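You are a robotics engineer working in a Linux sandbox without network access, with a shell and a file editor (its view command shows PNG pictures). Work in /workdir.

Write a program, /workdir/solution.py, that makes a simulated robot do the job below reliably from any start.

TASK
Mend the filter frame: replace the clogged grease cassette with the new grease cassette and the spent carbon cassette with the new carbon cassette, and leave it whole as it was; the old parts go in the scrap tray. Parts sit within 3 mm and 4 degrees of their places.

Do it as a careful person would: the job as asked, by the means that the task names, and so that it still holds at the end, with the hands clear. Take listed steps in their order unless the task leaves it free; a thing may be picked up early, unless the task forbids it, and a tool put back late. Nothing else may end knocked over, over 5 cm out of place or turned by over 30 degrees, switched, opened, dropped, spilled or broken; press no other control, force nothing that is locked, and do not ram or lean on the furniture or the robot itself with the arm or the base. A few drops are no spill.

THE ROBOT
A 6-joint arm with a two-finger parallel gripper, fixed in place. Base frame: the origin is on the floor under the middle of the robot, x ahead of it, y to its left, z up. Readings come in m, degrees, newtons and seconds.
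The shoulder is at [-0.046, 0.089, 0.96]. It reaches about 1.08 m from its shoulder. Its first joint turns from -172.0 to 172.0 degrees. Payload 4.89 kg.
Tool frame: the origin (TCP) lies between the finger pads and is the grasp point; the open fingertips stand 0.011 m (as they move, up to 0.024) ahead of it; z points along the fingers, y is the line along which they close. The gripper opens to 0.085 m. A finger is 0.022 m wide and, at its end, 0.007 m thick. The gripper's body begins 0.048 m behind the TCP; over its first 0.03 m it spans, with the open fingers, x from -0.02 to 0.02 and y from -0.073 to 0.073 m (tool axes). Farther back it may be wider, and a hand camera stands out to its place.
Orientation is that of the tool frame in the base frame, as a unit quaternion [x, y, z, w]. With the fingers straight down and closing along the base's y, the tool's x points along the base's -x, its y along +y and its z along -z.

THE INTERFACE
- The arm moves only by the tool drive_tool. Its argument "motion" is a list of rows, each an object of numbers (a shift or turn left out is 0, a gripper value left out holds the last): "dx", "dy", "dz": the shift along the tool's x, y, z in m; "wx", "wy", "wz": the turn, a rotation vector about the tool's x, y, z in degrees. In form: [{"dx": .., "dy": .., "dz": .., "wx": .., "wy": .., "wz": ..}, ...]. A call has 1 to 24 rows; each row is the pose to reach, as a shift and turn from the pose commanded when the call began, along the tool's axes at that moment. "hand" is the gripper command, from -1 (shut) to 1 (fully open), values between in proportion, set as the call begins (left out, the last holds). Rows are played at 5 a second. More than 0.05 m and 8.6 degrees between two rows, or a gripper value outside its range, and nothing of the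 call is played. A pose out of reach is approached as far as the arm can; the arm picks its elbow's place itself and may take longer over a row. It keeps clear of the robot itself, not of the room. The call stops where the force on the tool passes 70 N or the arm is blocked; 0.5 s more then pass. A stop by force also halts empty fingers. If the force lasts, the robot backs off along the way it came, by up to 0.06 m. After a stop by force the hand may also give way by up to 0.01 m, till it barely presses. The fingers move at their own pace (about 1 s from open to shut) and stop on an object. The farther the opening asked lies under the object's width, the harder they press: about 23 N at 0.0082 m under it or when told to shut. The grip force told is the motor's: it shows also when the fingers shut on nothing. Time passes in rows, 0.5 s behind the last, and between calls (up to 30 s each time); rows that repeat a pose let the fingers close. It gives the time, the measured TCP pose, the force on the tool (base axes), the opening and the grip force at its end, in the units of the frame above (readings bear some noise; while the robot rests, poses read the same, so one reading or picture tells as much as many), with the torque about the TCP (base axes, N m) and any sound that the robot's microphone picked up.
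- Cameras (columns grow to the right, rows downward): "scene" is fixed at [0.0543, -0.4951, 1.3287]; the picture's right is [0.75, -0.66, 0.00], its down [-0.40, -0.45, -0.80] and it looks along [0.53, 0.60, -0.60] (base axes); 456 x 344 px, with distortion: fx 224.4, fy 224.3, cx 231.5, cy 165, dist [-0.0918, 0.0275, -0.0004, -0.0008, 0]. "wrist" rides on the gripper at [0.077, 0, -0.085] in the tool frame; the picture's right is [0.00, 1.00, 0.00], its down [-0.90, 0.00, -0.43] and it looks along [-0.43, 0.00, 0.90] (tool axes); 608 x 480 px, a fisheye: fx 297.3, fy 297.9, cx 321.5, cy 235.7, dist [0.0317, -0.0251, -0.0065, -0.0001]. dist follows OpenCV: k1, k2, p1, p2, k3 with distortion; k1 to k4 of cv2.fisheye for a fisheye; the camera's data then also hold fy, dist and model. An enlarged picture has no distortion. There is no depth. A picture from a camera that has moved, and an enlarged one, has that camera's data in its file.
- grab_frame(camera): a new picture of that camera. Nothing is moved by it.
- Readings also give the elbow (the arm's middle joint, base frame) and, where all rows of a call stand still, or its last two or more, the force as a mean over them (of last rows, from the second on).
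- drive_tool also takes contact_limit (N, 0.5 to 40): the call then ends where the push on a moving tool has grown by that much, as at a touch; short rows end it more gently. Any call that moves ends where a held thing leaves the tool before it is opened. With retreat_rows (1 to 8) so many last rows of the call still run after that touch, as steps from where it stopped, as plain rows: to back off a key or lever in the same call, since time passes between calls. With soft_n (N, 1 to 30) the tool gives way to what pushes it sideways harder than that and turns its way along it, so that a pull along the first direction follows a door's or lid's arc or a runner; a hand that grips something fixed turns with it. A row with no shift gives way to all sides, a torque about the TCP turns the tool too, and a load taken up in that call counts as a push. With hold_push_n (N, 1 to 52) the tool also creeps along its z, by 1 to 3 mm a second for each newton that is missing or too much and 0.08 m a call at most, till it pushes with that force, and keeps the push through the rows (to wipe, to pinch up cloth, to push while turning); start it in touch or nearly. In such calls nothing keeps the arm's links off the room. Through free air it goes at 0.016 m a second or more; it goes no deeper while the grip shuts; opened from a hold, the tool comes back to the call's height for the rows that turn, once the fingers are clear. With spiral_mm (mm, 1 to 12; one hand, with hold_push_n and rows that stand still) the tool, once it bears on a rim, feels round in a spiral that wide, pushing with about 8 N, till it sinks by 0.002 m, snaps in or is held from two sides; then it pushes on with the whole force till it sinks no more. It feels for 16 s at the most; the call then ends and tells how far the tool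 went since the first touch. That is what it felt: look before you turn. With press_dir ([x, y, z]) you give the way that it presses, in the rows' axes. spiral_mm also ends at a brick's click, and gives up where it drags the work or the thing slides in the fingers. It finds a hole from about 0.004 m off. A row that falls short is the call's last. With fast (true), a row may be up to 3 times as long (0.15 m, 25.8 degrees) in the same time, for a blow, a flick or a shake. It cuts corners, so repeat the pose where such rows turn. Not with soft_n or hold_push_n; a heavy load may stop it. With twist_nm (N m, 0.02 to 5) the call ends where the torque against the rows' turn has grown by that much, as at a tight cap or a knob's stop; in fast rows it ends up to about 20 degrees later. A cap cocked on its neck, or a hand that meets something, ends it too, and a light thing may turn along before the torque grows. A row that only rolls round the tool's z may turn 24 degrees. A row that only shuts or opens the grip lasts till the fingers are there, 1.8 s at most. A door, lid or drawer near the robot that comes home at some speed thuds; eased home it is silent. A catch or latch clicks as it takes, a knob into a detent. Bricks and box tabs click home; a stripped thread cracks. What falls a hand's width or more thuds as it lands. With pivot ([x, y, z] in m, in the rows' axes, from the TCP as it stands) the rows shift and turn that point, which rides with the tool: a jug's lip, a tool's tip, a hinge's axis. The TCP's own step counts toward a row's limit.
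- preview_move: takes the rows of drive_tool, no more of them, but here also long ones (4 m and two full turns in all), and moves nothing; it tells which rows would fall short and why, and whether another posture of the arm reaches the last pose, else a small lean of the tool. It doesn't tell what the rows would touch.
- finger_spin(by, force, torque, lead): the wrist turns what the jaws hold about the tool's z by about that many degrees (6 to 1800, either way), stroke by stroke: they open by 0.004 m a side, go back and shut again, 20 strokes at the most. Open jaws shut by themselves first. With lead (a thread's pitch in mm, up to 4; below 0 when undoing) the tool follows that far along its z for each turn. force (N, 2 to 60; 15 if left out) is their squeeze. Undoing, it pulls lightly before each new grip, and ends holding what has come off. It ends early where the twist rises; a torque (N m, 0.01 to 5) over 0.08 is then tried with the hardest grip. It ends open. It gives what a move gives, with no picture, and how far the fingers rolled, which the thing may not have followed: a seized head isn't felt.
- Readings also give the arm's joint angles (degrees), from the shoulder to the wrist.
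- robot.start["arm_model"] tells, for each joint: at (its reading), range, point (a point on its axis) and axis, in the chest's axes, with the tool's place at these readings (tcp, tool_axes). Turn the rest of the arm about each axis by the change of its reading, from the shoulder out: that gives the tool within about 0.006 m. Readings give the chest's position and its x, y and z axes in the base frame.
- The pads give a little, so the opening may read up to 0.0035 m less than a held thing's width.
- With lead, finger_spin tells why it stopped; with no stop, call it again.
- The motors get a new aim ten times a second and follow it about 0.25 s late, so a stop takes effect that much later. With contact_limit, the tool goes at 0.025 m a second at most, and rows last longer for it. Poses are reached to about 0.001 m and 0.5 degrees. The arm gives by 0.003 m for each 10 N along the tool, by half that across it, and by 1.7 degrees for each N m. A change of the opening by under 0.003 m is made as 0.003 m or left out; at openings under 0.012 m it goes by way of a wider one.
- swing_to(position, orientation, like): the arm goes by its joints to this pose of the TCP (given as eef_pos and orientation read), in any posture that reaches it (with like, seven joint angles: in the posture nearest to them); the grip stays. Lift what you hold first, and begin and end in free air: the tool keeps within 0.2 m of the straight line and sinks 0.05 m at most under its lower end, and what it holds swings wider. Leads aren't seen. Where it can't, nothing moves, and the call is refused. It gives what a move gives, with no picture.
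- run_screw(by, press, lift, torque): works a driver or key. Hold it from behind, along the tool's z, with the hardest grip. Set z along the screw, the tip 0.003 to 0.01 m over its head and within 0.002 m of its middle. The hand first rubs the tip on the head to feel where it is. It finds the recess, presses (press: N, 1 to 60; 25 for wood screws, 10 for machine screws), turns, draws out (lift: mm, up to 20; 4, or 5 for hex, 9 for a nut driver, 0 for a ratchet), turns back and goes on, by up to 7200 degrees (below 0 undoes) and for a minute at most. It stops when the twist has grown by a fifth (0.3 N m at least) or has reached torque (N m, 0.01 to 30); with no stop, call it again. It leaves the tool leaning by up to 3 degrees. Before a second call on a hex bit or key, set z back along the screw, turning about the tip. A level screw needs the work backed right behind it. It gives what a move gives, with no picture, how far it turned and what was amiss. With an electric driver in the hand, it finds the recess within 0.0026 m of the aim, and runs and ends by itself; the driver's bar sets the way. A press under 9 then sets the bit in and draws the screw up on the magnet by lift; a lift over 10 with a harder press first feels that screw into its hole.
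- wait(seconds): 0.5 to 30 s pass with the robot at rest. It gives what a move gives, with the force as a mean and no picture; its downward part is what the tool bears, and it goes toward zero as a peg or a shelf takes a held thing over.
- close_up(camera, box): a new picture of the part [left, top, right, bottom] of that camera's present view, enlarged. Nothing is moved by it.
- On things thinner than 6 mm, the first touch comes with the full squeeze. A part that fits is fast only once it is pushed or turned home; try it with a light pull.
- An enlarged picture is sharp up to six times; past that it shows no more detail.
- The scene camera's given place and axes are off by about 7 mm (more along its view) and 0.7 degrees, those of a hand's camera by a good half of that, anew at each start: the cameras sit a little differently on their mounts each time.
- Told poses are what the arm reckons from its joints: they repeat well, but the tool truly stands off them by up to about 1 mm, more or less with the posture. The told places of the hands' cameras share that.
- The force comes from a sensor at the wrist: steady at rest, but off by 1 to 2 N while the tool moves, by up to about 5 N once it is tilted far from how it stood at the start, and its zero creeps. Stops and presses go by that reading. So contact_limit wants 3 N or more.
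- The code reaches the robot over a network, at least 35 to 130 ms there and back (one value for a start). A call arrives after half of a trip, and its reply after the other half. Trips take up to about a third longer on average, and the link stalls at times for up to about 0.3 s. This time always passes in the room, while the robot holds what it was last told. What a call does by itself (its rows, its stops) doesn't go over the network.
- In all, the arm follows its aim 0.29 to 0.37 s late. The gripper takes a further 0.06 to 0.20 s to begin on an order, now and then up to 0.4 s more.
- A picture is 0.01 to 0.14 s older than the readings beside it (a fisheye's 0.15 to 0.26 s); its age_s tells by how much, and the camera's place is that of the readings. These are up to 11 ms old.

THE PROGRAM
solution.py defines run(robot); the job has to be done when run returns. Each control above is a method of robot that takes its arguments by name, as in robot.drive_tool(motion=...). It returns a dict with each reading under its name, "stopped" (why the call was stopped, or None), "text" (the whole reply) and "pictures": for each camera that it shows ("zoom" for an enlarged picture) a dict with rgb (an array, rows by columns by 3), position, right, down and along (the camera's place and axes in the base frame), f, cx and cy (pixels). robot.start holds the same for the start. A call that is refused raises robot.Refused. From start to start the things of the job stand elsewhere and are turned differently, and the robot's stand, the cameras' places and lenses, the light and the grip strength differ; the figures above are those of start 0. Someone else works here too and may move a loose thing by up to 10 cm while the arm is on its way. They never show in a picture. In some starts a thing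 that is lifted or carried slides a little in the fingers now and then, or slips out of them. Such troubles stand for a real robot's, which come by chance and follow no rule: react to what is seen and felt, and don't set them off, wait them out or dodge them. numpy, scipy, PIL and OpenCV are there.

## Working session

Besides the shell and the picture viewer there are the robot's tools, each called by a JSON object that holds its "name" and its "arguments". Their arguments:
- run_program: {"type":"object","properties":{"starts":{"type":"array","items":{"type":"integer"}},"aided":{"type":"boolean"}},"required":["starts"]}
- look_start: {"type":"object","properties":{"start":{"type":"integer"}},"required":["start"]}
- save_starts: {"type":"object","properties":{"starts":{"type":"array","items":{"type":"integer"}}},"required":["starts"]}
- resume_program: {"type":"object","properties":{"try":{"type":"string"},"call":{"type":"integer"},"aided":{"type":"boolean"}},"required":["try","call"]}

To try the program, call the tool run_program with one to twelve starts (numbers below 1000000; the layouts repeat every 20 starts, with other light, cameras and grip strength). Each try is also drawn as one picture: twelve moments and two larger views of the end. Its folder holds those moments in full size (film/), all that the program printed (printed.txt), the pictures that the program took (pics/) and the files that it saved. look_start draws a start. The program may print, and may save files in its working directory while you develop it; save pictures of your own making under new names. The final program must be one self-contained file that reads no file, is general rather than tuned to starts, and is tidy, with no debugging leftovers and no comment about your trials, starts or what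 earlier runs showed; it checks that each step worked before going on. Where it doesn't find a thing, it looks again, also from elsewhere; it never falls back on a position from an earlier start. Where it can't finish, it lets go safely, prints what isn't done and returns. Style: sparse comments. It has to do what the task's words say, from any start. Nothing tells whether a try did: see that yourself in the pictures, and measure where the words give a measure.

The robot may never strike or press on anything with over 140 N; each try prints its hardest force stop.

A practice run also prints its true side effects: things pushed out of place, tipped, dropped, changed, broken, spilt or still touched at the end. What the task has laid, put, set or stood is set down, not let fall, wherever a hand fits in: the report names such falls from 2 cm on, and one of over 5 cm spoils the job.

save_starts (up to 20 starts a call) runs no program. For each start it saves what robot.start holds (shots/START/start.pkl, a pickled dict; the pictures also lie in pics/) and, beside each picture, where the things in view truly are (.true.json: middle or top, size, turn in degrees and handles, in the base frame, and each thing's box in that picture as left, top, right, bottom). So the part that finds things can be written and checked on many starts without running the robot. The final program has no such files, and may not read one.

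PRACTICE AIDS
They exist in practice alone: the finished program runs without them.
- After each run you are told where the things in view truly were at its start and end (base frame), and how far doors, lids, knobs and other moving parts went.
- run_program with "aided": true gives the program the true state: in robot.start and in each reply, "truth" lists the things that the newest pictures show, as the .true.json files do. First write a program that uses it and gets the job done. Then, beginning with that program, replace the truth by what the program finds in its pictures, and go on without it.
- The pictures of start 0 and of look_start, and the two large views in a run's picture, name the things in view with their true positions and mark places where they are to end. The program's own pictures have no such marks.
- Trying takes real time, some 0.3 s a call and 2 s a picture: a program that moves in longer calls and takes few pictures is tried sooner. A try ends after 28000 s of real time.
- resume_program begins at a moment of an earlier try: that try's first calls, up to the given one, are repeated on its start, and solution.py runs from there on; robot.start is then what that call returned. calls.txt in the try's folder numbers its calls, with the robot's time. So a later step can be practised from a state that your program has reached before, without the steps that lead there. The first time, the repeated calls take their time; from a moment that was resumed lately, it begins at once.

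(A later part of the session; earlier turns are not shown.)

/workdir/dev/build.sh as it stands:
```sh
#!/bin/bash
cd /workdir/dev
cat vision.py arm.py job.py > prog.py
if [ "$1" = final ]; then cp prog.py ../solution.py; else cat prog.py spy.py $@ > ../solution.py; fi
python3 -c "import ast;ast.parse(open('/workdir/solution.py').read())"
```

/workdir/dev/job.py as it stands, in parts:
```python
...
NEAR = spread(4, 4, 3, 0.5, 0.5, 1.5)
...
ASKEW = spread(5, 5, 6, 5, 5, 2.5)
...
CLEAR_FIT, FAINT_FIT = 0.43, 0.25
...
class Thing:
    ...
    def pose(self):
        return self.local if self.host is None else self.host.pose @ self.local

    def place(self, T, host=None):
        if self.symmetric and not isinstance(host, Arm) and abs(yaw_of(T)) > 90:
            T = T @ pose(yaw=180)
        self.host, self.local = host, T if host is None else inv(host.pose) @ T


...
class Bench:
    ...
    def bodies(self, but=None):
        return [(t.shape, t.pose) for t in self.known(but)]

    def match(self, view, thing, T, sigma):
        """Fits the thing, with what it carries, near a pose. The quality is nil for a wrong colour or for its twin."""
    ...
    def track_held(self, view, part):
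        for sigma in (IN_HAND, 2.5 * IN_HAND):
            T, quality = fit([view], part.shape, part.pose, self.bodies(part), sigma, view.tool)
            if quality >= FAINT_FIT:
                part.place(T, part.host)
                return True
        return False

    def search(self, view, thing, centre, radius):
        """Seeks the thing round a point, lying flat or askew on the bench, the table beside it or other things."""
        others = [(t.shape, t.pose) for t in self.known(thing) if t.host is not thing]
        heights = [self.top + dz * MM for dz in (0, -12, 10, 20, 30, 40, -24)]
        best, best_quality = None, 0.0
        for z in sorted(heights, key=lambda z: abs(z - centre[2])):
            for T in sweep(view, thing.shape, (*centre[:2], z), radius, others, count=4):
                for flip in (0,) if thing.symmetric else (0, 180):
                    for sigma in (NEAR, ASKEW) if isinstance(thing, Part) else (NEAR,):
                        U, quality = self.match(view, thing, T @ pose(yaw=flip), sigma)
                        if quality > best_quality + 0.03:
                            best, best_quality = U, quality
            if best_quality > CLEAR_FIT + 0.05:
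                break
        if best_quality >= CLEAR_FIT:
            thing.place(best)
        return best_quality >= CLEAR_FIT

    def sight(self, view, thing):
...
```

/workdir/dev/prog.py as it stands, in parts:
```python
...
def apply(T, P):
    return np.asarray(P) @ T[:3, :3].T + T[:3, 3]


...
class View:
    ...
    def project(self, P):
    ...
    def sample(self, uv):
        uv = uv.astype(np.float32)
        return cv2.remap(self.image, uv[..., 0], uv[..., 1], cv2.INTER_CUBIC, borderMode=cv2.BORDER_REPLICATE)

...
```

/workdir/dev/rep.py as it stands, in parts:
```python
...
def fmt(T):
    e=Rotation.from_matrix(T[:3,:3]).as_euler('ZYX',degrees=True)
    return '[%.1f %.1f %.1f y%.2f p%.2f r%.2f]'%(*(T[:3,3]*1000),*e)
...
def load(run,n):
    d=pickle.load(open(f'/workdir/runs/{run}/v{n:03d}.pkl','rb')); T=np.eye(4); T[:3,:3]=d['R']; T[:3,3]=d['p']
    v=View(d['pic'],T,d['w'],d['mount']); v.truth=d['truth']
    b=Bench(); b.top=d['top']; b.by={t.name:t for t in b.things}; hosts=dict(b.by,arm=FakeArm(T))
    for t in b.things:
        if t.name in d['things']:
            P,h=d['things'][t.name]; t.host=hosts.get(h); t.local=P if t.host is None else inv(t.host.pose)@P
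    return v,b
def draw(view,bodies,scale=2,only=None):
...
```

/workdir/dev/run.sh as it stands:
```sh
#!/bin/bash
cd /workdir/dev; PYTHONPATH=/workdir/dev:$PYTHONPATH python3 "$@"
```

```bash
cd /workdir/runs/020_start17; awk '/^STEP 9/,/^END/' log.txt | grep -v -E "fit white|track filter|picture" | cut -c1-190 | tail -n +28 | grep -v -E "drive [0-9]+ (\{'hand': -0.2\})? t" | head -150
```

```text
      cand q 0.50/0.50 [615.6 -13.6 751.4 y-0.51 p0.10 r-0.10]
      cand q 0.50/0.50 [615.7 -13.6 751.4 y-0.53 p0.19 r-0.15]
      cand q 0.49/0.49 [615.7 -14.0 751.3 y179.51 p-0.07 r0.02]
      cand q 0.49/0.49 [615.7 -13.8 751.3 y179.49 p-0.16 r0.06]
      cand q 0.54/0.54 [612.8 -1.8 757.7 y-2.55 p2.25 r-2.82]
    search new carbon cassette True [612.8 -1.8 757.7 y-2.55 p2.25 r-2.82] TRUE [0.617, -0.013] y-180.0 tilt 0 z0.752 0.7s
    fit black q 0.51 d [ 0.7 -4.8 -0.6  0.1  0.1  0.3] [613.3 -6.7 757.4 y-2.30 p2.41 r-2.66]
    track new carbon cassette True [613.3 -6.7 757.4 y-2.30 p2.41 r-2.66] TRUE [0.617, -0.013] y-180.0 tilt 0 z0.752 0.1s
    #203 drive 10 {'contact_limit': 6} t 367.4 [0.6145, -0.0046, 0.7943] F [0.7, 0.2, 0.1] T [-0.04, 0.08, 0.01] w 0.034 0.0  
    #204 drive 1 {'hand': -1.0} t 368.9 [0.6141, -0.0058, 0.7946] F [-1.4, -2.5, 0.6] T [0.02, 0.0, 0.38] w 0.0107 25.5  
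  > insert new carbon cassette
    fit black q 0.59 d [ 3.4 -0.7 -5.4 -0.8 -3.2  0.5] [619.4 245.1 813.6 y0.76 p-1.28 r-2.38]
    track_held new carbon cassette True [619.4 245.1 813.6 y0.76 p-1.28 r-2.38] TRUE [0.619, 0.245] y-179.0 tilt 2 z0.808 0.1s
    #210 drive 8 {'contact_limit': 5} t 380.2 [0.6171, 0.2463, 0.8247] F [0.2, 0.2, -0.7] T [-0.04, 0.01, 0.02] w 0.0101 26.4  
    #211 drive 23 {'contact_limit': 8} t 385.4 [0.6164, 0.2458, 0.8116] F [0.7, 0.5, -0.8] T [-0.02, 0.08, 0.05] w 0.0101 25.9  
    #212 drive 10 {'contact_limit': 8} t 387.6 [0.6165, 0.2461, 0.8034] F [0.5, -0.1, 1.1] T [0.04, 0.02, 0.04] w 0.0101 25.5  stopped in row 8: the force on the tool changed by as much as w
    GAP new carbon cassette [1. 0.] [0.6 0.4 -0.3 y-0.16 p0.04 r-0.12]
  fit black q 0.00 d [-0.6 -0.6  6.   0.4 -0.1  0.1] [617.5 246.0 766.6 y-0.25 p0.12 r0.20]
  GAP new carbon cassette [0.4 6. ] [0.0 -0.4 5.7 y-0.04 p0.01 r0.16]
  > release filter frame
  fit black q 0.67 d [-0.5 -0.2  6.8  0.2 -0.3  0.1] [617.6 246.2 767.2 y-0.18 p-0.01 r-0.08]
  GAP new carbon cassette [0.1 6.8] [0.1 0.0 6.4 y-0.00 p-0.18 r-0.08]
STEP 10 call 216
> lay_in left grid
  > fetch left grid
    fit blue q 0.72 d [-0.3 -0.2 -0.4  0.2  0.   0. ] [471.2 -525.2 739.6 y0.29 p0.14 r0.00]
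    track left grid True [471.2 -525.2 739.6 y0.29 p0.14 r0.00] TRUE [0.472, -0.525] y0.0 tilt 0 z0.74 0.1s
    #227 drive 10 {'contact_limit': 6} t 405.9 [0.4713, -0.5256, 0.7682] F [0.5, 0.1, 0.0] T [-0.04, 0.06, 0.01] w 0.0344 0.1  
    #228 drive 1 {'hand': -1.0} t 407.4 [0.4713, -0.5256, 0.7682] F [0.2, 0.0, 0.4] T [-0.04, 0.01, 0.02] w 0.0101 25.6  
  > insert left grid
    fit blue q 0.50 d [ 0.1 -0.9 -9.3 -0.   0.   0. ] [616.1 311.0 808.4 y-0.33 p1.64 r1.67]
    track_held left grid True [616.1 311.0 808.4 y-0.33 p1.64 r1.67] TRUE [0.617, 0.311] y0.0 tilt 2 z0.805 0.1s
    #234 drive 7 {'contact_limit': 5} t 421.9 [0.6174, 0.3109, 0.819] F [0.8, 0.7, -0.8] T [-0.1, 0.1, 0.04] w 0.0101 26.2  
    #235 drive 22 {'contact_limit': 8} t 427.0 [0.618, 0.3113, 0.8076] F [0.8, 0.0, 0.3] T [-0.03, 0.14, 0.02] w 0.0101 25.6  
    #236 drive 6 {'contact_limit': 8} t 428.5 [0.618, 0.3111, 0.8065] F [0.8, 0.3, 1.3] T [-0.07, 0.05, 0.02] w 0.0101 25.5  stopped in row 5: the force on the tool changed by as much as was
    GAP left grid [0.7 0.3] [0.4 -0.5 -0.0 y-0.15 p-0.05 r0.24]
  fit blue q 0.68 d [ 0.3 -0.   0.3 -0.2 -0.1 -0. ] [618.3 310.7 768.9 y-0.40 p0.07 r-0.05]
  GAP left grid [1.  0.2] [0.4 -0.8 0.1 y-0.18 p-0.05 r0.04]
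  > release filter frame
  fit blue q 0.73 d [ 0.6 -0.2  0.1 -0.3  0.3 -0.1] [618.0 310.3 768.8 y-0.39 p0.43 r-0.13]
  GAP left grid [1.2 0.3] [0.7 -0.9 -0.1 y-0.21 p0.34 r-0.02]
STEP 11 call 240
> lay_in right grid
  > fetch right grid
    fit blue q 0.73 d [-0.3 -0.4 -0.2  0.1  0.1 -0.1] [422.5 -392.8 739.8 y-0.29 p0.08 r0.06]
    track right grid True [422.5 -392.8 739.8 y-0.29 p0.08 r0.06] TRUE [0.423, -0.392] y0.0 tilt 0 z0.74 0.1s
    #250 drive 10 {'contact_limit': 6} t 445.3 [0.4227, -0.3925, 0.7698] F [0.5, -0.1, 0.6] T [0.01, 0.08, 0.02] w 0.034 0.1  
    #251 drive 1 {'hand': -1.0} t 446.6 [0.4227, -0.3925, 0.7698] F [0.2, -0.2, 0.2] T [0.01, 0.07, 0.01] w 0.0101 25.5  
  > insert right grid
    fit blue q 0.49 d [ 0.1 -0.4  0.2 -0.   0.3  0. ] [616.5 180.5 816.4 y0.03 p2.05 r-1.77]
    track_held right grid True [616.5 180.5 816.4 y0.03 p2.05 r-1.77] TRUE [0.617, 0.182] y0.0 tilt 3 z0.813 0.1s
    #257 drive 9 {'contact_limit': 5} t 459.9 [0.6172, 0.1821, 0.8098] F [0.1, -0.2, -0.2] T [0.01, 0.0, 0.01] w 0.0101 25.7  
    #258 drive 21 {'contact_limit': 8} t 464.8 [0.6178, 0.1818, 0.7989] F [0.5, -0.2, -0.5] T [0.02, 0.06, 0.02] w 0.0101 25.8  
    #259 drive 6 {'contact_limit': 8} t 466.2 [0.6181, 0.1819, 0.7986] F [0.7, 0.6, 0.4] T [-0.09, 0.1, 0.03] w 0.0101 26.0  stopped in row 4: the force on the tool changed by as much as was
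    GAP right grid [0.6 0.4] [0.6 -0.1 0.1 y0.10 p0.18 r-0.08]
  fit blue q 0.70 d [ 0.1  0.1 -0.2  0.2 -0.2 -0. ] [618.1 181.3 768.7 y-0.08 p0.14 r0.16]
  GAP right grid [0.8 0.5] [0.7 0.2 0.2 y0.06 p0.17 r0.04]
  > release filter frame
  fit blue q 0.74 d [ 0.4  0.1 -0.9  0.6 -0.1  0. ] [617.8 181.1 768.0 y-0.04 p0.36 r0.67]
  GAP right grid [1.1 0.3] [1.0 0.2 -0.5 y0.11 p0.31 r0.44]
STEP 12 call 263
> clip_in left retainer
  > fetch left retainer
    fit red q 0.67 d [-0.3 -0.1 -0.2 -0.1 -0.1 -0.3] [809.2 -366.4 738.7 y-0.34 p-0.01 r-0.11]
    track left retainer True [809.2 -366.4 738.7 y-0.34 p-0.01 r-0.11] TRUE [0.81, -0.365] y0.0 tilt 0 z0.739 0.1s
    #273 drive 10 {'contact_limit': 6} t 483.6 [0.8096, -0.367, 0.7833] F [0.6, -0.1, 0.4] T [-0.01, 0.1, 0.01] w 0.034 0.0  
    #274 drive 1 {'hand': -1.0} t 485.1 [0.8096, -0.367, 0.7834] F [0.5, -0.1, 0.3] T [-0.01, 0.09, 0.02] w 0.012 25.5  
  > insert left retainer
    fit red q 0.56 d [-0.  -0.4 -1.  -0.5  0.   0.1] [607.8 310.9 813.1 y-0.38 p0.36 r-0.28]
    track_held left retainer True [607.8 310.9 813.1 y-0.38 p0.36 r-0.28] TRUE [0.609, 0.312] y-1.0 tilt 0 z0.813 0.1s
    #280 drive 7 {'contact_limit': 5} t 498.8 [0.6088, 0.3104, 0.8316] F [0.5, 0.0, 0.0] T [-0.01, 0.08, 0.01] w 0.0115 26.1  
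    #281 drive 3 {'contact_limit': 8} t 500.1 [0.608, 0.311, 0.8317] F [0.5, -0.1, 0.1] T [0.01, 0.08, 0.0] w 0.0115 26.4  
    #282 drive 15 {'contact_limit': 24} t 503.8 [0.6076, 0.3109, 0.8162] F [-6.7, -3.8, 22.0] T [-0.07, 0.23, 0.07] w 0.0115 26.1 snap 
    GAP left retainer [ 0.7 -2.3] [0.1 0.5 -2.8 y0.13 p-0.28 r0.15]
  > is_fast
  > release filter frame
STEP 13 call 287
> clip_in right retainer
  > fetch right retainer
    fit red q 0.68 d [ 0.1 -0.2  0.3 -0.2 -0.1 -0.3] [606.6 -365.7 739.3 y-0.14 p0.07 r-0.08]
    track right retainer True [606.6 -365.7 739.3 y-0.14 p0.07 r-0.08] TRUE [0.608, -0.365] y0.0 tilt 0 z0.739 0.1s
    #297 drive 10 {'contact_limit': 6} t 526.2 [0.6068, -0.3656, 0.7839] F [0.4, 0.2, 0.4] T [-0.04, 0.07, 0.02] w 0.0344 0.1  
    #298 drive 1 {'hand': -1.0} t 527.7 [0.6068, -0.3656, 0.784] F [0.6, 0.0, 0.3] T [0.0, 0.09, 0.02] w 0.012 25.5  
  > insert right retainer
    fit red q 0.51 d [-0.6  0.1  0.1 -0.2  0.3  0.1] [606.3 182.0 810.4 y-0.05 p0.47 r-0.04]
    track_held right retainer True [606.3 182.0 810.4 y-0.05 p0.47 r-0.04] TRUE [0.607, 0.183] y0.0 tilt 0 z0.81 0.1s
    #304 drive 7 {'contact_limit': 5} t 539.9 [0.6079, 0.1814, 0.8309] F [0.7, 0.1, -0.1] T [-0.04, 0.1, -0.01] w 0.0115 25.8  
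    #305 drive 3 {'contact_limit': 8} t 541.2 [0.6079, 0.1815, 0.8308] F [0.4, 0.0, -0.2] T [-0.02, 0.07, 0.0] w 0.0115 25.9  
    #306 drive 15 {'contact_limit': 24} t 544.8 [0.6075, 0.1812, 0.815] F [-5.9, -0.3, 22.5] T [-0.03, 0.18, 0.04] w 0.0115 26.1 snap 
    GAP right retainer [ 0.3 -3.1] [0.2 0.2 -3.2 y-0.05 p0.03 r-0.07]
  > is_fast
  > release filter frame
> let_go
END real 310 s cpu 5 s
```

View /workdir/runs/020_start17/film.png

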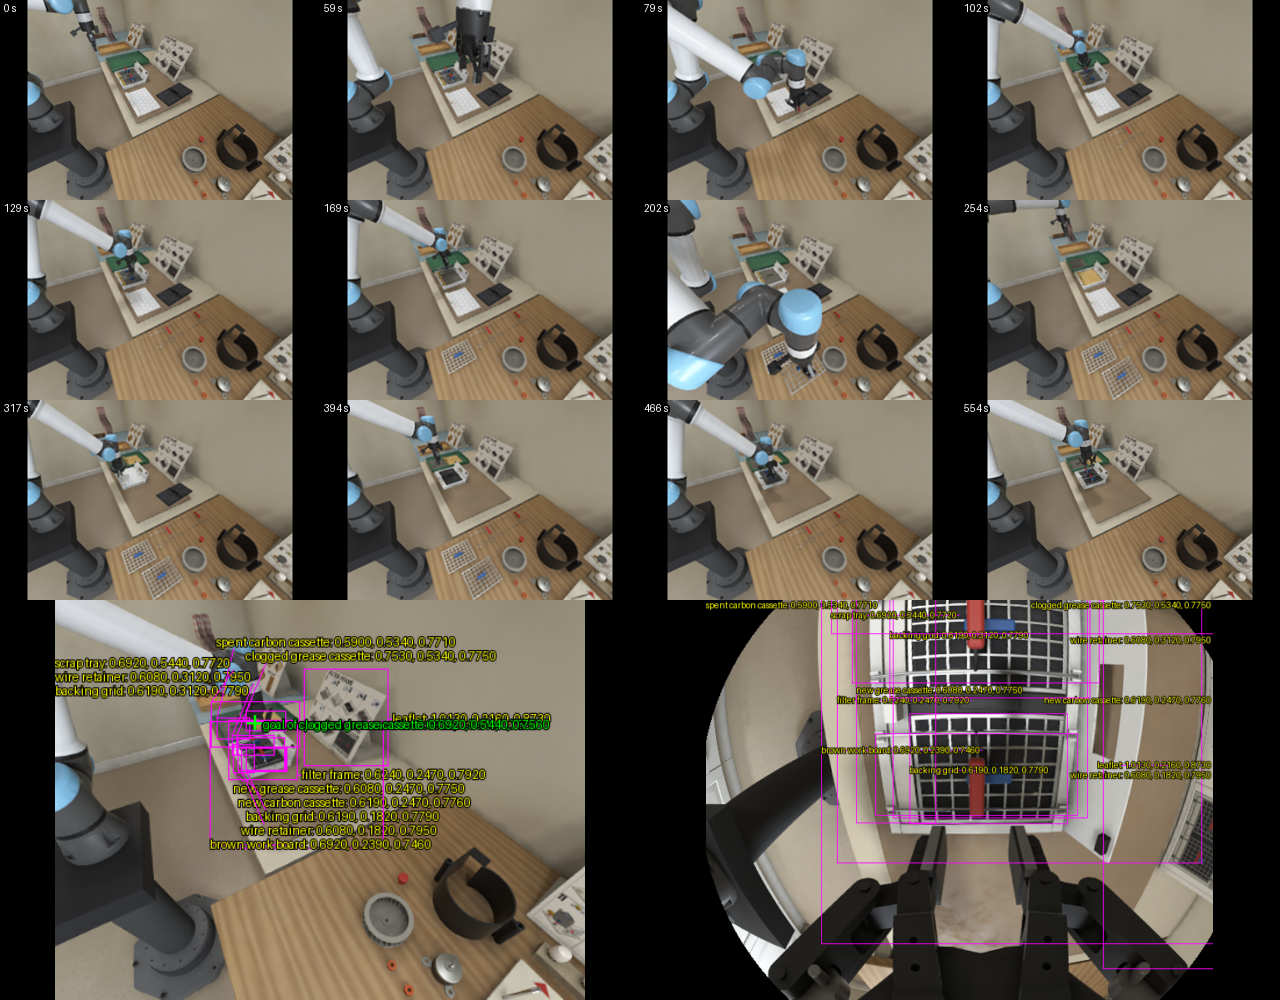

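```bash
cd /workdir/dev; grep -n "picture" ../runs/020_start17/log.txt | head -5 | cut -c1-120; cat > /tmp/a.py <<'EOF'
from rep import *
ims=[]
for n in (35,36):
    v,b=load('020_start17',n)
    T,q=b.match(v,b.new_carbon,pose((.6157,-.0136,.7515)),NEAR); print(q,fmt(T))
    b.new_carbon.place(T)
    ims.append(draw(v,b.bodies(),1.3,b.new_carbon.shape))
cv2.imwrite('/tmp/o.png',np.hstack(ims))
EOF
./run.sh /tmp/a.py
```

```text
4:  #174 picture v032 [546.5 246.2 922.3 y180.00 p0.11 r179.89]
9:    #178 picture v033 [820.4 -121.5 883.1 y98.76 p-0.19 r-179.69]
27:  #191 picture v034 [546.5 246.5 921.8 y-180.00 p-0.11 r179.89]
32:    #195 picture v035 [616.3 76.4 873.8 y179.54 p0.23 r179.88]
43:    #199 picture v036 [614.6 -0.1 878.9 y177.54 p-2.12 r-177.32]
0.5010663866457652 [615.7 -13.6 751.4 y-0.51 p0.09 r-0.09]
0.4721322973332286 [615.8 -13.8 751.2 y-0.45 p0.12 r0.02]
```

View /tmp/o.png

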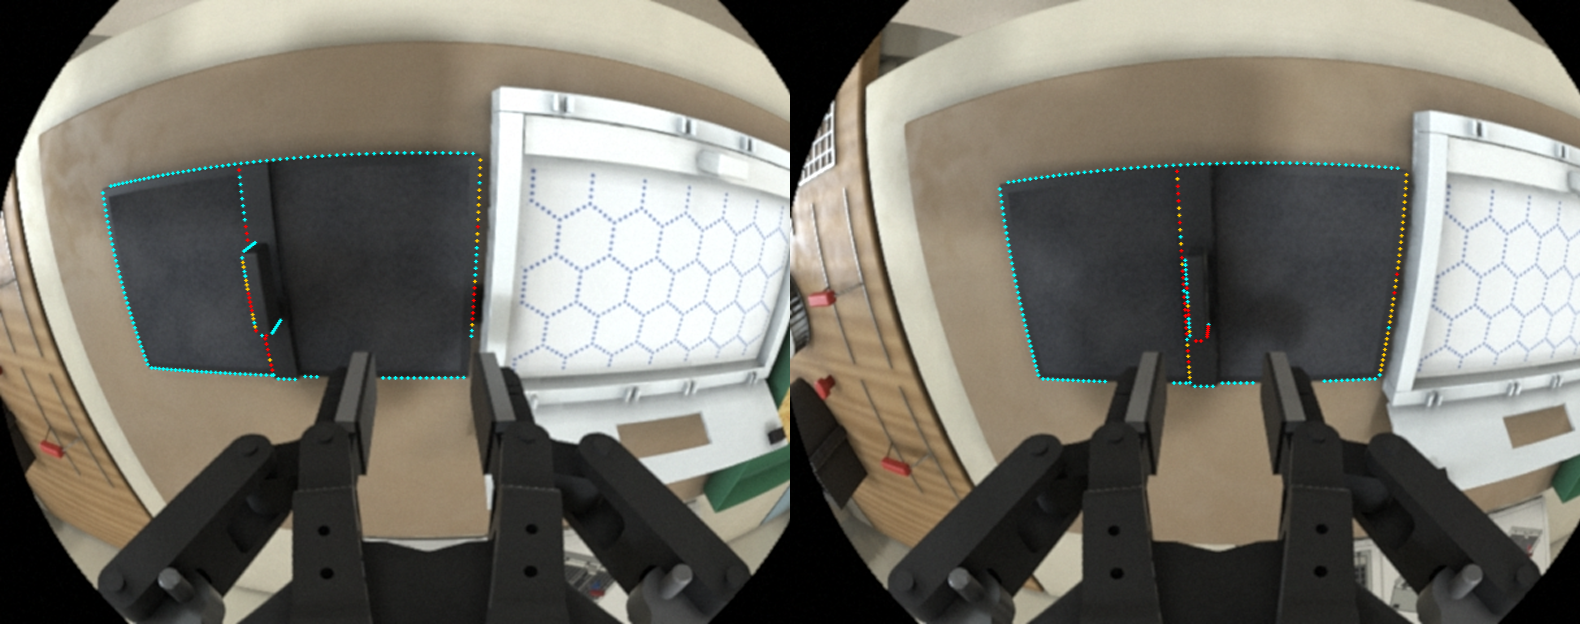

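```bash
cd /workdir/dev; python3 - <<'EOF'
def sub(f, a, b):
    s=open(f).read(); assert s.count(a)==1,(f,a,s.count(a)); open(f,'w').write(s.replace(a,b))
sub('job.py', """        best, best_quality = None, 0.0
""", """        best, best_score, best_quality = None, 0.0, 0.0
""")
sub('job.py', """                        if quality > best_quality + 0.03:
                            best, best_quality = U, quality
            if best_quality > CLEAR_FIT + 0.05:
""", """                        score = quality - 0.1 * (sigma is ASKEW)
                        if score > best_score + 0.03 and quality >= CLEAR_FIT:
                            best, best_score = U, score
            if best_score > CLEAR_FIT + 0.05:
""")
sub('job.py', """        if best_quality >= CLEAR_FIT:
            thing.place(best)
        return best_quality >= CLEAR_FIT
""", """        if best is not None:
            thing.place(best)
        return best is not None
""")
sub('job.py', "best, best_score, best_quality = None, 0.0, 0.0", "best, best_score = None, 0.0")
open('summ.py','w').write(r'''import sys,re,glob,collections
for d in sorted(glob.glob(f'/workdir/runs/{sys.argv[1]}*')):
    L=open(d+'/log.txt').read().split('\n'); q=collections.defaultdict(list); ev=[]; last=None; step=0; fmax=0
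    for n,l in enumerate(L):
        l=l.strip()
        if l.startswith('STEP'): step=l.split()[1]
        m=re.match(r'fit (\w+) q ([\d.]+)',l)
        if m: last=float(m[2])
        m=re.match(r'(track_held|track) (.*) (True|False) \[',l)
        if m:
            k=('H:' if m[1]=='track_held' else '')+''.join(w[0:2] for w in m[2].replace('left ','').replace('right ','').split()[:2])
            if m[3]=='True': q[k].append(last)
            else: ev.append(f'{step}:L{n+1} lost {m[1]} {m[2]} {last}')
        m=re.match(r'search (.*) False',l)
        if m: ev.append(f'{step}:L{n+1} NOTFOUND {m[1]}')
        if l.startswith('!!') and not L[n-1].strip().startswith('!!'): ev.append(f'{step}:L{n+1} {l[3:]}')
        if l.startswith('> insert'): ev.append('I'+step)
        if 'Traceback' in l: ev.append('TRACEBACK')
        m=re.search(r' F \[(.*?)\]',l)
        if m: fmax=max(fmax,sum(float(x)**2 for x in m[1].split(','))**.5)
        if ' thud' in l: ev.append(f'{step}:L{n+1} thud')
    print(d.split('/')[-1], L[-2][:40], 'Fmax %.0f'%fmax, ' '.join(f'{k}={min(v):.2f}' for k,v in q.items()))
    print('   ', '; '.join(ev).replace(' cassette',''))
''')
EOF
./build.sh; python3 summ.py 020
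```

```text
020_start17 END real 310 s cpu 5 s Fmax 23 fifr=0.67 neca=0.51 H:neca=0.59 gr=0.72 H:gr=0.49 re=0.67 H:re=0.51
    I9; 9:L20 Setback slipped out of the fingers; 9:L34 lost track new carbon 0.03; I9; I10; I11; I12; I13
```

{"name": "run_program", "arguments": {"starts": [8,2,4,5], "aided": true}}

```text
start 8: the program ran to its end; ended at 513 s after 284 calls; force stops 0; side effects: none; picture: runs/021_start8/film.png
truly, at the start (base frame, m): filter frame middle [0.803, 0.366, 0.792], turned -81.0 degrees; new grease cassette middle [0.589, 0.079, 0.771], turned 90.0 degrees; new carbon cassette middle [0.857, 0.058, 0.767], turned -78.0 degrees; backing grid middle [0.788, 0.43, 0.779], turned -81.0 degrees; backing grid middle [0.807, 0.301, 0.779], turned -81.0 degrees; wire retainer middle [0.778, 0.428, 0.795], turned -81.0 degrees; wire retainer middle [0.797, 0.3, 0.795], turned -81.0 degrees; clogged grease cassette middle [0.788, 0.364, 0.775], turned -81.0 degrees; spent carbon cassette middle [0.798, 0.365, 0.776], turned -81.0 degrees; scrap top [0.728, 0.695, 0.756], turned -90.0 degrees
truly, at the end (base frame, m): filter frame middle [0.804, 0.366, 0.792], turned -81.0 degrees; new grease cassette middle [0.788, 0.365, 0.775], turned -81.0 degrees; new carbon cassette middle [0.8, 0.365, 0.776], turned -81.0 degrees; backing grid middle [0.789, 0.43, 0.779], turned -82.0 degrees; backing grid middle [0.809, 0.301, 0.779], turned -82.0 degrees; wire retainer middle [0.778, 0.428, 0.795], turned -82.0 degrees; wire retainer middle [0.798, 0.3, 0.795], turned -81.0 degrees; clogged grease cassette middle [0.789, 0.686, 0.775], turned -90.0 degrees; spent carbon cassette middle [0.625, 0.686, 0.771], turned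 -90.0 degrees; scrap top [0.728, 0.695, 0.756], turned -90.0 degrees; brown work board middle [0.729, 0.39, 0.746], turned -90.0 degrees; leaflet middle [1.063, 0.37, 0.873], turned -90.0 degrees; scrap tray middle [0.728, 0.695, 0.772], turned -90.0 degrees
The filter frame is mended.

start 2: the program ran to its end; ended at 297 s after 173 calls; force stops 0; side effects: none; picture: runs/021_start2/film.png
truly, at the start (base frame, m): filter frame middle [0.597, 0.259, 0.792], turned -95.0 degrees; new grease cassette middle [0.455, -0.033, 0.771], turned -91.0 degrees; new carbon cassette middle [0.693, -0.032, 0.767], turned -79.0 degrees; backing grid middle [0.597, 0.324, 0.779], turned -95.0 degrees; backing grid middle [0.586, 0.195, 0.779], turned -95.0 degrees; wire retainer middle [0.587, 0.325, 0.795], turned -95.0 degrees; wire retainer middle [0.576, 0.196, 0.795], turned -95.0 degrees; clogged grease cassette middle [0.581, 0.26, 0.775], turned -95.0 degrees; spent carbon cassette middle [0.591, 0.259, 0.776], turned -95.0 degrees; scrap top [0.575, 0.574, 0.756], turned -91.0 degrees; scrap tray middle [0.575, 0.574, 0.772], turned -91.0 degrees; brown work board middle [0.567, 0.27, 0.746], turned -91.0 degrees
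truly, at the end (base frame, m): filter frame middle [0.597, 0.259, 0.792], turned -95.0 degrees; new grease cassette middle [0.455, -0.033, 0.771], turned -91.0 degrees; new carbon cassette middle [0.693, -0.032, 0.767], turned -79.0 degrees; backing grid middle [0.369, -0.478, 0.75], turned -90.0 degrees; backing grid middle [0.393, -0.345, 0.75], turned -90.0 degrees; wire retainer middle [0.779, -0.315, 0.761], turned -90.0 degrees; wire retainer middle [0.575, -0.315, 0.761], turned -90.0 degrees; clogged grease cassette middle [0.581, 0.26, 0.775], turned -95.0 degrees; spent carbon cassette middle [0.592, 0.26, 0.776], turned -95.0 degrees; scrap top [0.575, 0.574, 0.756], turned -91.0 degrees; brown work board middle [0.567, 0.27, 0.746], turned -91.0 degrees; leaflet middle [0.909, 0.324, 0.873], turned -91.0 degrees; scrap tray middle [0.575, 0.574, 0.772], turned -91.0 degrees
the spent carbon cassette slipped out of the fingers
the spent carbon cassette wasn't caught by its handle
the spent carbon cassette wasn't caught by its handle
the spent carbon cassette wasn't caught by its handle
the spent carbon cassette wasn't caught by its handle
the spent carbon cassette wasn't caught by its handle
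Stopped: the spent carbon cassette wasn't caught by its handle. Not done: scrap the spent carbon cassette, scrap the clogged grease cassette, lay in the new grease cassette, lay in the new carbon cassette, lay in the left grid, lay in the right grid, clip in the left retainer, clip in the right retainer

start 4: the program ran to its end; ended at 604 s after 282 calls; force stops 0; side effects: none; picture: runs/021_start4/film.png
truly, at the start (base frame, m): filter frame middle [0.649, 0.295, 0.792], turned -80.0 degrees; new grease cassette middle [0.574, -0.04, 0.771], turned 97.0 degrees; new carbon cassette middle [0.827, -0.038, 0.767], turned -99.0 degrees; backing grid middle [0.632, 0.358, 0.779], turned -80.0 degrees; backing grid middle [0.654, 0.229, 0.779], turned -80.0 degrees; wire retainer middle [0.622, 0.356, 0.795], turned -80.0 degrees; wire retainer middle [0.644, 0.228, 0.795], turned -80.0 degrees; clogged grease cassette middle [0.633, 0.292, 0.775], turned -80.0 degrees; spent carbon cassette middle [0.643, 0.294, 0.776], turned -80.0 degrees; scrap top [0.665, 0.624, 0.756], turned -89.0 degrees; brown work board middle [0.669, 0.319, 0.746], turned -89.0 degrees
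truly, at the end (base frame, m): filter frame middle [0.649, 0.294, 0.792], turned -80.0 degrees; new grease cassette middle [0.58, -0.039, 0.771], turned 96.0 degrees; new carbon cassette middle [0.827, -0.038, 0.767], turned -99.0 degrees; backing grid middle [0.471, -0.396, 0.75], turned -90.0 degrees; backing grid middle [0.828, -0.279, 0.75], turned -90.0 degrees; wire retainer middle [0.441, -0.277, 0.761], turned -90.0 degrees; wire retainer middle [0.644, -0.266, 0.761], turned -90.0 degrees; clogged grease cassette middle [0.725, 0.616, 0.775], turned -89.0 degrees; spent carbon cassette middle [0.562, 0.614, 0.771], turned -89.0 degrees; scrap top [0.665, 0.624, 0.756], turned -89.0 degrees; brown work board middle [0.669, 0.319, 0.746], turned -89.0 degrees; impeller thumb nut middle [0.729, -0.39, 0.754], turned -90.0 degrees; impeller middle [0.629, -0.445, 0.758], turned -90.0 degrees
the new grease cassette hides the filter frame
the new grease cassette hides the filter frame
the new grease cassette hides the filter frame
the new grease cassette hides the filter frame
the new grease cassette hides the filter frame
the new grease cassette hides the filter frame
Stopped: the new grease cassette hides the filter frame. Not done: lay in the new grease cassette, lay in the new carbon cassette, lay in the left grid, lay in the right grid, clip in the left retainer, clip in the right retainer

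start 5: the program ran to its end; ended at 529 s after 278 calls; force stops 0; side effects: none; picture: runs/021_start5/film.png
truly, at the start (base frame, m): filter frame middle [0.706, 0.343, 0.792], turned -90.0 degrees; new grease cassette middle [0.517, 0.073, 0.771], turned -90.0 degrees; new carbon cassette middle [0.7, 0.073, 0.767], turned -90.0 degrees; backing grid middle [0.7, 0.408, 0.779], turned -90.0 degrees; backing grid middle [0.7, 0.278, 0.779], turned -90.0 degrees; wire retainer middle [0.69, 0.408, 0.795], turned -90.0 degrees; wire retainer middle [0.69, 0.278, 0.795], turned -90.0 degrees; clogged grease cassette middle [0.69, 0.343, 0.775], turned -90.0 degrees; spent carbon cassette middle [0.7, 0.343, 0.776], turned -90.0 degrees; scrap top [0.619, 0.683, 0.756], turned -90.0 degrees; brown work board middle [0.621, 0.378, 0.746], turned -90.0 degrees
truly, at the end (base frame, m): filter frame middle [0.706, 0.344, 0.792], turned -90.0 degrees; new grease cassette middle [0.691, 0.344, 0.775], turned -90.0 degrees; new carbon cassette middle [0.701, 0.344, 0.776], turned -90.0 degrees; backing grid middle [0.701, 0.409, 0.779], turned -90.0 degrees; backing grid middle [0.701, 0.279, 0.779], turned -90.0 degrees; wire retainer middle [0.691, 0.409, 0.795], turned -90.0 degrees; wire retainer middle [0.69, 0.279, 0.795], turned -90.0 degrees; clogged grease cassette middle [0.681, 0.676, 0.775], turned -90.0 degrees; spent carbon cassette middle [0.517, 0.675, 0.771], turned -90.0 degrees; scrap top [0.619, 0.683, 0.756], turned -90.0 degrees; brown work board middle [0.621, 0.378, 0.746], turned -90.0 degrees; leaflet middle [0.955, 0.381, 0.873], turned -86.0 degrees; scrap tray middle [0.619, 0.683, 0.772], turned -90.0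 degrees
The filter frame is mended.
```

```bash
cd /workdir/dev; python3 summ.py 021; awk '/^STEP 6/,/^END/' ../runs/021_start2/log.txt | cut -c1-200 | head -48
```

```text
021_start2 END real 336 s cpu 20 s Fmax 2 fifr=0.73 sctr=0.47 negr=0.56 neca=0.71 H:re=0.51 H:gr=0.59 spca=0.58
    6:L180 Setback slipped out of the fingers; 6:L195 lost track spent carbon 0.57; 6:L221 Setback wasn't caught by its handle; 6:L239 Setback wasn't caught by its handle; 6:L257 Setback wasn't caught by its handle; 6:L275 Setback wasn't caught by its handle; 6:L293 Setback wasn't caught by its handle
021_start4 END real 742 s cpu 78 s Fmax 2 fifr=0.73 sctr=0.41 negr=0.57 neca=0.80 H:re=0.51 H:gr=0.50 H:spca=0.54 spca=0.57 H:clgr=0.59 clgr=0.53 H:negr=0.76
    I8; 8:L250 lost track filter frame 0.23; 8:L252 NOTFOUND filter frame; 8:L253 Setback hides the filter frame; I8; 8:L288 lost track filter frame 0.14; 8:L290 NOTFOUND filter frame; 8:L291 Setback hides the filter frame; I8; 8:L326 lost track filter frame 0.19; 8:L328 NOTFOUND filter frame; 8:L329 Setback hides the filter frame; I8; 8:L364 lost track filter frame 0.16; 8:L366 NOTFOUND filter frame; 8:L367 Setback hides the filter frame; I8; 8:L402 lost track filter frame 0.19; 8:L404 NOTFOUND filter frame; 8:L405 Setback hides the filter frame; I8; 8:L440 lost track filter frame 0.11; 8:L442 NOTFOUND filter frame; 8:L443 Setback hides the filter frame
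021_start5 END real 633 s cpu 40 s Fmax 23 fifr=0.53 sctr=0.44 negr=0.28 neca=0.61 H:re=0.42 H:gr=0.47 H:spca=0.57 spca=0.52 H:clgr=0.56 clgr=0.48 H:negr=0.62 H:neca=0.56 gr=0.68 re=0.65
    0:L19 NOTFOUND scrap tray; 0:L43 NOTFOUND scrap tray; I8; I9; I10; I11; I12; I13
021_start8 END real 600 s cpu 25 s Fmax 24 fifr=0.48 sctr=0.50 negr=0.66 neca=0.70 H:re=0.55 H:gr=0.42 H:spca=0.64 spca=0.63 H:clgr=0.61 clgr=0.52 H:negr=0.74 H:neca=0.52 gr=0.67 re=0.64
    I8; I9; I10; I11; I12; I13
STEP 6 call 87
> scrap spent carbon cassette
  #88 drive 16 {'hand': 1.0} t 174.6 [0.4033, 0.0304, 0.9673] F [0.7, -0.4, 1.2] T [0.08, 0.11, 0.02] w 0.0852 0.1  
  #89 drive 16 {'hand': 1.0} t 178.5 [0.4395, 0.5753, 1.0483] F [1.2, 0.2, 0.7] T [-0.01, 0.18, 0.02] w 0.0852 0.1  
  #90 picture v016 [439.5 575.3 1048.3 y179.54 p-0.34 r-179.88]
  fit green q 0.56 d [ 2.2  0.9 -1.7  0.   0.2 -0. ] [577.1 574.7 751.0 y-1.36 p0.19 r0.00]
  track scrap tray True [577.1 574.7 751.0 y-1.36 p0.19 r0.00] TRUE [0.575, 0.574] y-1.0 tilt 0 z0.752 0.0s
  > fetch spent carbon cassette
    #93 drive 15 {'hand': -0.2} t 183.1 [0.5926, 0.2592, 0.884] F [0.6, 0.3, 0.5] T [-0.03, 0.11, 0.02] w 0.034 0.1  
    #94 picture v017 [592.6 259.2 884.0 y174.84 p0.01 r-179.77]
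    fit white q 0.82 d [-0.1  0.1  0.1 -0.   0.   0. ] [582.0 260.9 752.9 y-5.01 p-0.09 r0.04]
    track filter frame True [582.0 260.9 752.9 y-5.01 p-0.09 r0.04] TRUE [0.597, 0.259] y-5.0 tilt 0 z0.752 0.1s
    #97 drive 3  t 184.7 [0.5927, 0.2596, 0.8442] F [0.7, -0.1, 0.3] T [0.03, 0.12, 0.02] w 0.034 0.0  
    #98 drive 10 {'contact_limit': 6} t 187.5 [0.5923, 0.2591, 0.7992] F [0.9, 0.3, 1.5] T [-0.04, 0.15, 0.03] w 0.034 0.0  
    #99 drive 1 {'hand': -1.0} t 189.0 [0.5923, 0.259, 0.7993] F [0.9, 0.1, 1.3] T [-0.01, 0.13, 0.02] w 0.01 34.5  
    #100 drive 7  t 191.1 [0.5926, 0.2597, 0.816] F [0.1, 0.2, 1.9] T [0.02, 0.08, 0.01] w 0.0 27.3  stopped in row 7: the held thing left the tool; the commanded pose is now the measured one
    !! Setback slipped out of the fingers
  !! Setback slipped out of the fingers
> let_go
  #101 drive 1 {'hand': -0.2} t 192.5 [0.5926, 0.2597, 0.816] F [0.3, 0.0, 0.0] T [0.02, 0.07, 0.01] w 0.034 0.0  
  #102 drive 8  t 194.8 [0.5923, 0.2596, 0.9034] F [0.6, -0.4, -0.1] T [0.06, 0.12, 0.0] w 0.034 0.0  
> scrap spent carbon cassette
  #103 drive 15 {'hand': 1.0} t 199.2 [0.4377, 0.5748, 1.0534] F [0.6, -0.6, 1.1] T [0.1, 0.08, 0.02] w 0.0852 0.1  
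  #104 picture v018 [437.7 574.8 1053.4 y179.89 p-0.34 r-180.00]
  fit green q 0.59 d [-0.2 -0.2  0.1 -0.   0.1  0. ] [576.9 574.4 751.1 y-1.35 p0.24 r-0.02]
  track scrap tray True [576.9 574.4 751.1 y-1.35 p0.24 r-0.02] TRUE [0.575, 0.574] y-1.0 tilt 0 z0.752 0.1s
  > fetch spent carbon cassette
    #107 drive 15 {'hand': -0.2} t 203.9 [0.5932, 0.2601, 0.8755] F [0.8, -0.1, -0.1] T [0.02, 0.14, 0.02] w 0.034 0.0  
    #108 picture v019 [593.2 260.1 875.5 y174.84 p-0.11 r-179.99]
    fit grey q 0.57 d [0.5 0.2 8.6 0.3 0.1 0.1] [593.2 260.9 761.6 y-4.94 p0.12 r0.27]
    REJECTED colour/twin
    track spent carbon cassette False [592.7 260.7 753.0 y-5.01 p0.00 r0.00] TRUE [0.592, 0.26] y-5.0 tilt 0 z0.761 0.1s
    > search spent carbon cassette
      cand q 0.00/0.58 [592.8 260.3 768.4 y175.01 p-0.05 r0.19]
      cand q 0.00/0.58 [592.6 260.4 766.2 y175.10 p-0.17 r1.50]
      cand q 0.00/0.40 [594.1 273.1 767.9 y-5.00 p-0.04 r-0.22]
      cand q 0.00/0.55 [591.6 271.4 778.9 y-5.08 p0.04 r-4.49]
      cand q 0.00/0.48 [558.4 263.3 768.4 y-4.99 p-0.05 r-0.16]
      cand q 0.00/0.49 [569.9 262.3 766.2 y-5.01 p-0.13 r-1.42]
      cand q 0.00/0.51 [560.0 268.1 777.5 y-5.04 p-0.07 r0.36]
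      cand q 0.00/0.53 [560.4 271.5 778.1 y-4.71 p-0.08 r-2.34]
      cand q 0.59/0.59 [590.3 259.7 785.7 y-4.94 p0.04 r0.28]
      cand q 0.59/0.59 [590.3 259.6 785.8 y-4.92 p0.07 r0.33]
      cand q 0.00/0.52 [571.2 261.3 785.8 y-5.06 p-0.08 r0.34]
      cand q 0.00/0.52 [571.2 261.2 785.8 y-5.07 p-0.15 r0.40]
      cand q 0.00/0.53 [560.8 263.6 785.8 y-4.90 p-0.12 r-0.63]
      cand q 0.00/0.52 [559.9 266.4 777.4 y-5.20 p-0.24 r1.78]
      cand q 0.00/0.43 [573.4 278.2 794.7 y-4.98 p-0.27 r-0.19]
```

```bash
cd /workdir/dev; awk '/^STEP 8/,/^END/' ../runs/021_start4/log.txt | cut -c1-200 | head -42
```

```text
STEP 8 call 130
> lay_in new grease cassette
  #131 drive 17 {'hand': -0.2} t 244.8 [0.5731, 0.2926, 0.9241] F [0.3, 0.5, 0.1] T [-0.07, 0.05, 0.01] w 0.034 0.1  
  #132 picture v024 [573.1 292.6 924.1 y179.89 p0.00 r-179.89]
  fit white q 0.81 d [-0.   0.   0.1 -0.   0.1 -0. ] [633.1 291.9 752.0 y9.66 p0.27 r-0.10]
  track filter frame True [633.1 291.9 752.0 y9.66 p0.27 r-0.10] TRUE [0.649, 0.294] y10.0 tilt 0 z0.752 0.2s
  > fetch new grease cassette
    #135 drive 18 {'hand': -0.2} t 249.5 [0.6445, -0.0332, 0.8807] F [-0.1, 0.2, -0.1] T [-0.04, -0.01, 0.01] w 0.034 0.0  
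    #136 picture v025 [644.5 -33.2 880.7 y-83.03 p-0.08 r179.91]
    fit white q 0.73 d [ 0.1 -1.8 -0.5  0.1  0.  -0.1] [573.7 -40.1 752.0 y-173.29 p0.01 r0.09]
    track new grease cassette True [573.7 -40.1 752.0 y-173.29 p0.01 r0.09] TRUE [0.574, -0.04] y-173.0 tilt 0 z0.752 0.3s
    #139 drive 4  t 251.4 [0.6437, -0.0315, 0.8405] F [-0.4, 0.0, 0.1] T [0.01, -0.04, 0.0] w 0.034 0.0  
    #140 drive 10 {'contact_limit': 6} t 254.2 [0.6431, -0.0321, 0.7953] F [0.5, -0.7, 0.4] T [0.1, 0.09, 0.01] w 0.034 0.0  
    #141 drive 1 {'hand': -1.0} t 255.7 [0.6431, -0.0321, 0.7953] F [0.6, -0.6, 0.4] T [0.11, 0.06, -0.04] w 0.0119 37.6  
    #142 drive 7  t 257.8 [0.6431, -0.0318, 0.8118] F [-0.1, 0.0, -1.3] T [0.0, -0.05, -0.01] w 0.0119 37.4  
    #143 drive 5  t 259.4 [0.6429, -0.032, 0.8298] F [0.4, 0.5, -1.0] T [-0.07, 0.02, 0.01] w 0.0119 38.2  
  #144 drive 15  t 263.1 [0.6134, -0.1015, 0.8466] F [0.7, -0.5, -0.5] T [0.03, 0.1, -0.01] w 0.0119 38.1  
  #145 drive 14  t 266.6 [0.5639, -0.0368, 0.8472] F [0.2, -0.3, -0.8] T [0.04, 0.06, -0.01] w 0.0119 38.1  
  > insert new grease cassette
    #146 drive 13  t 269.8 [0.5636, 0.2814, 0.8487] F [0.0, -0.6, -0.3] T [0.07, 0.02, -0.01] w 0.0119 38.1  
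    #147 picture v026 [563.6 281.4 848.7 y100.12 p1.83 r178.62]
    fit white q 0.77 d [ 0.5  0.8 -3.3  0.2  0.2  0.4] [634.1 292.8 803.7 y10.31 p-1.07 r-1.67]
    track_held new grease cassette True [634.1 292.8 803.7 y10.31 p-1.07 r-1.67] TRUE [0.633, 0.293] y10.0 tilt 2 z0.798 0.2s
    fit white q 0.23 d [ 0.5  0.   0.7 -0.  -0.1 -0. ] [633.6 292.0 752.8 y9.64 p0.19 r-0.10]
    track filter frame False [633.1 291.9 752.0 y9.66 p0.27 r-0.10] TRUE [0.649, 0.294] y10.0 tilt 0 z0.752 0.1s
    > search filter frame
    search filter frame False [633.1 291.9 752.0 y9.66 p0.27 r-0.10] TRUE [0.649, 0.294] y10.0 tilt 0 z0.752 9.7s
    !! Setback hides the filter frame
  !! Setback hides the filter frame
> let_go
  #148 drive 15  t 283.6 [0.6075, 0.0693, 0.9043] F [-0.3, -0.1, -0.7] T [-0.03, -0.03, 0.0] w 0.0119 37.8  
  #149 drive 15  t 287.3 [0.644, -0.0318, 0.905] F [0.3, -0.1, -0.9] T [0.03, 0.02, 0.0] w 0.0119 37.9  
  #150 drive 19 {'contact_limit': 4} t 291.7 [0.6443, -0.0316, 0.8308] F [0.4, -0.3, -1.0] T [0.02, 0.04, 0.0] w 0.0119 37.6  
  #151 drive 18 {'contact_limit': 4} t 294.4 [0.644, -0.0315, 0.7987] F [0.1, -0.9, -0.1] T [0.16, -0.03, -0.02] w 0.0119 37.8  stopped in row 10: the force on the tool changed by as much as was asked
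  > release
    #152 drive 1 {'hand': -0.2} t 295.6 [0.644, -0.0314, 0.7987] F [0.1, -0.6, 0.0] T [0.1, 0.03, 0.01] w 0.034 0.0  
    #153 drive 11  t 298.5 [0.6434, -0.0314, 0.8835] F [0.2, 0.1, -0.1] T [-0.02, 0.02, -0.01] w 0.034 0.1  
  #154 drive 1 {'hand': -0.2} t 299.3 [0.6434, -0.0314, 0.8834] F [0.1, -0.2, -0.1] T [0.01, 0.0, -0.01] w 0.034 0.1  
  #155 drive 4  t 300.8 [0.6432, -0.0314, 0.9025] F [0.1, -0.6, -1.0] T [0.09, 0.02, -0.02] w 0.034 0.0  
> lay_in new grease cassette
  #156 drive 18 {'hand': -0.2} t 305.1 [0.5714, 0.292, 0.9219] F [0.3, -0.8, -0.4] T [0.11, 0.03, 0.0] w 0.034 0.0  
  #157 picture v027 [571.4 292.0 921.9 y-179.77 p-0.34 r-179.89]
```

```bash
cd /workdir/dev; cat > /tmp/a.py <<'EOF'
from rep import *
ims=[]
v,b=load('021_start2',19)
T=b.frame.pose@b.old_carbon.seat; b.old_carbon.place(T)
P=apply(T,b.old_carbon.shape.patch); uv,_=v.project(P); c=v.sample(uv[None])[0]; print(np.median(c,0),np.percentile(c[:,2]/c[:,0],[10,50,90]),np.percentile(c[:,0]/c[:,1],[10,50,90]), np.percentile(v.image.reshape(-1,3),92,axis=0))
ims.append(draw(v,b.bodies(),1.3,b.old_carbon.shape))
v,b=load('021_start4',26)
b.track_held(v,b.new_grease)
ims.append(draw(v,b.bodies(),1.3,b.frame.shape))
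cv2.imwrite('/tmp/o.png',np.hstack(ims))
EOF
./run.sh /tmp/a.py
```

```text
[113.3656    98.912895  81.97988 ] [0.67743456 0.71434051 0.78122014] [1.1044991  1.13514423 1.15982139] [208.8212  187.78616 171.99564]
```

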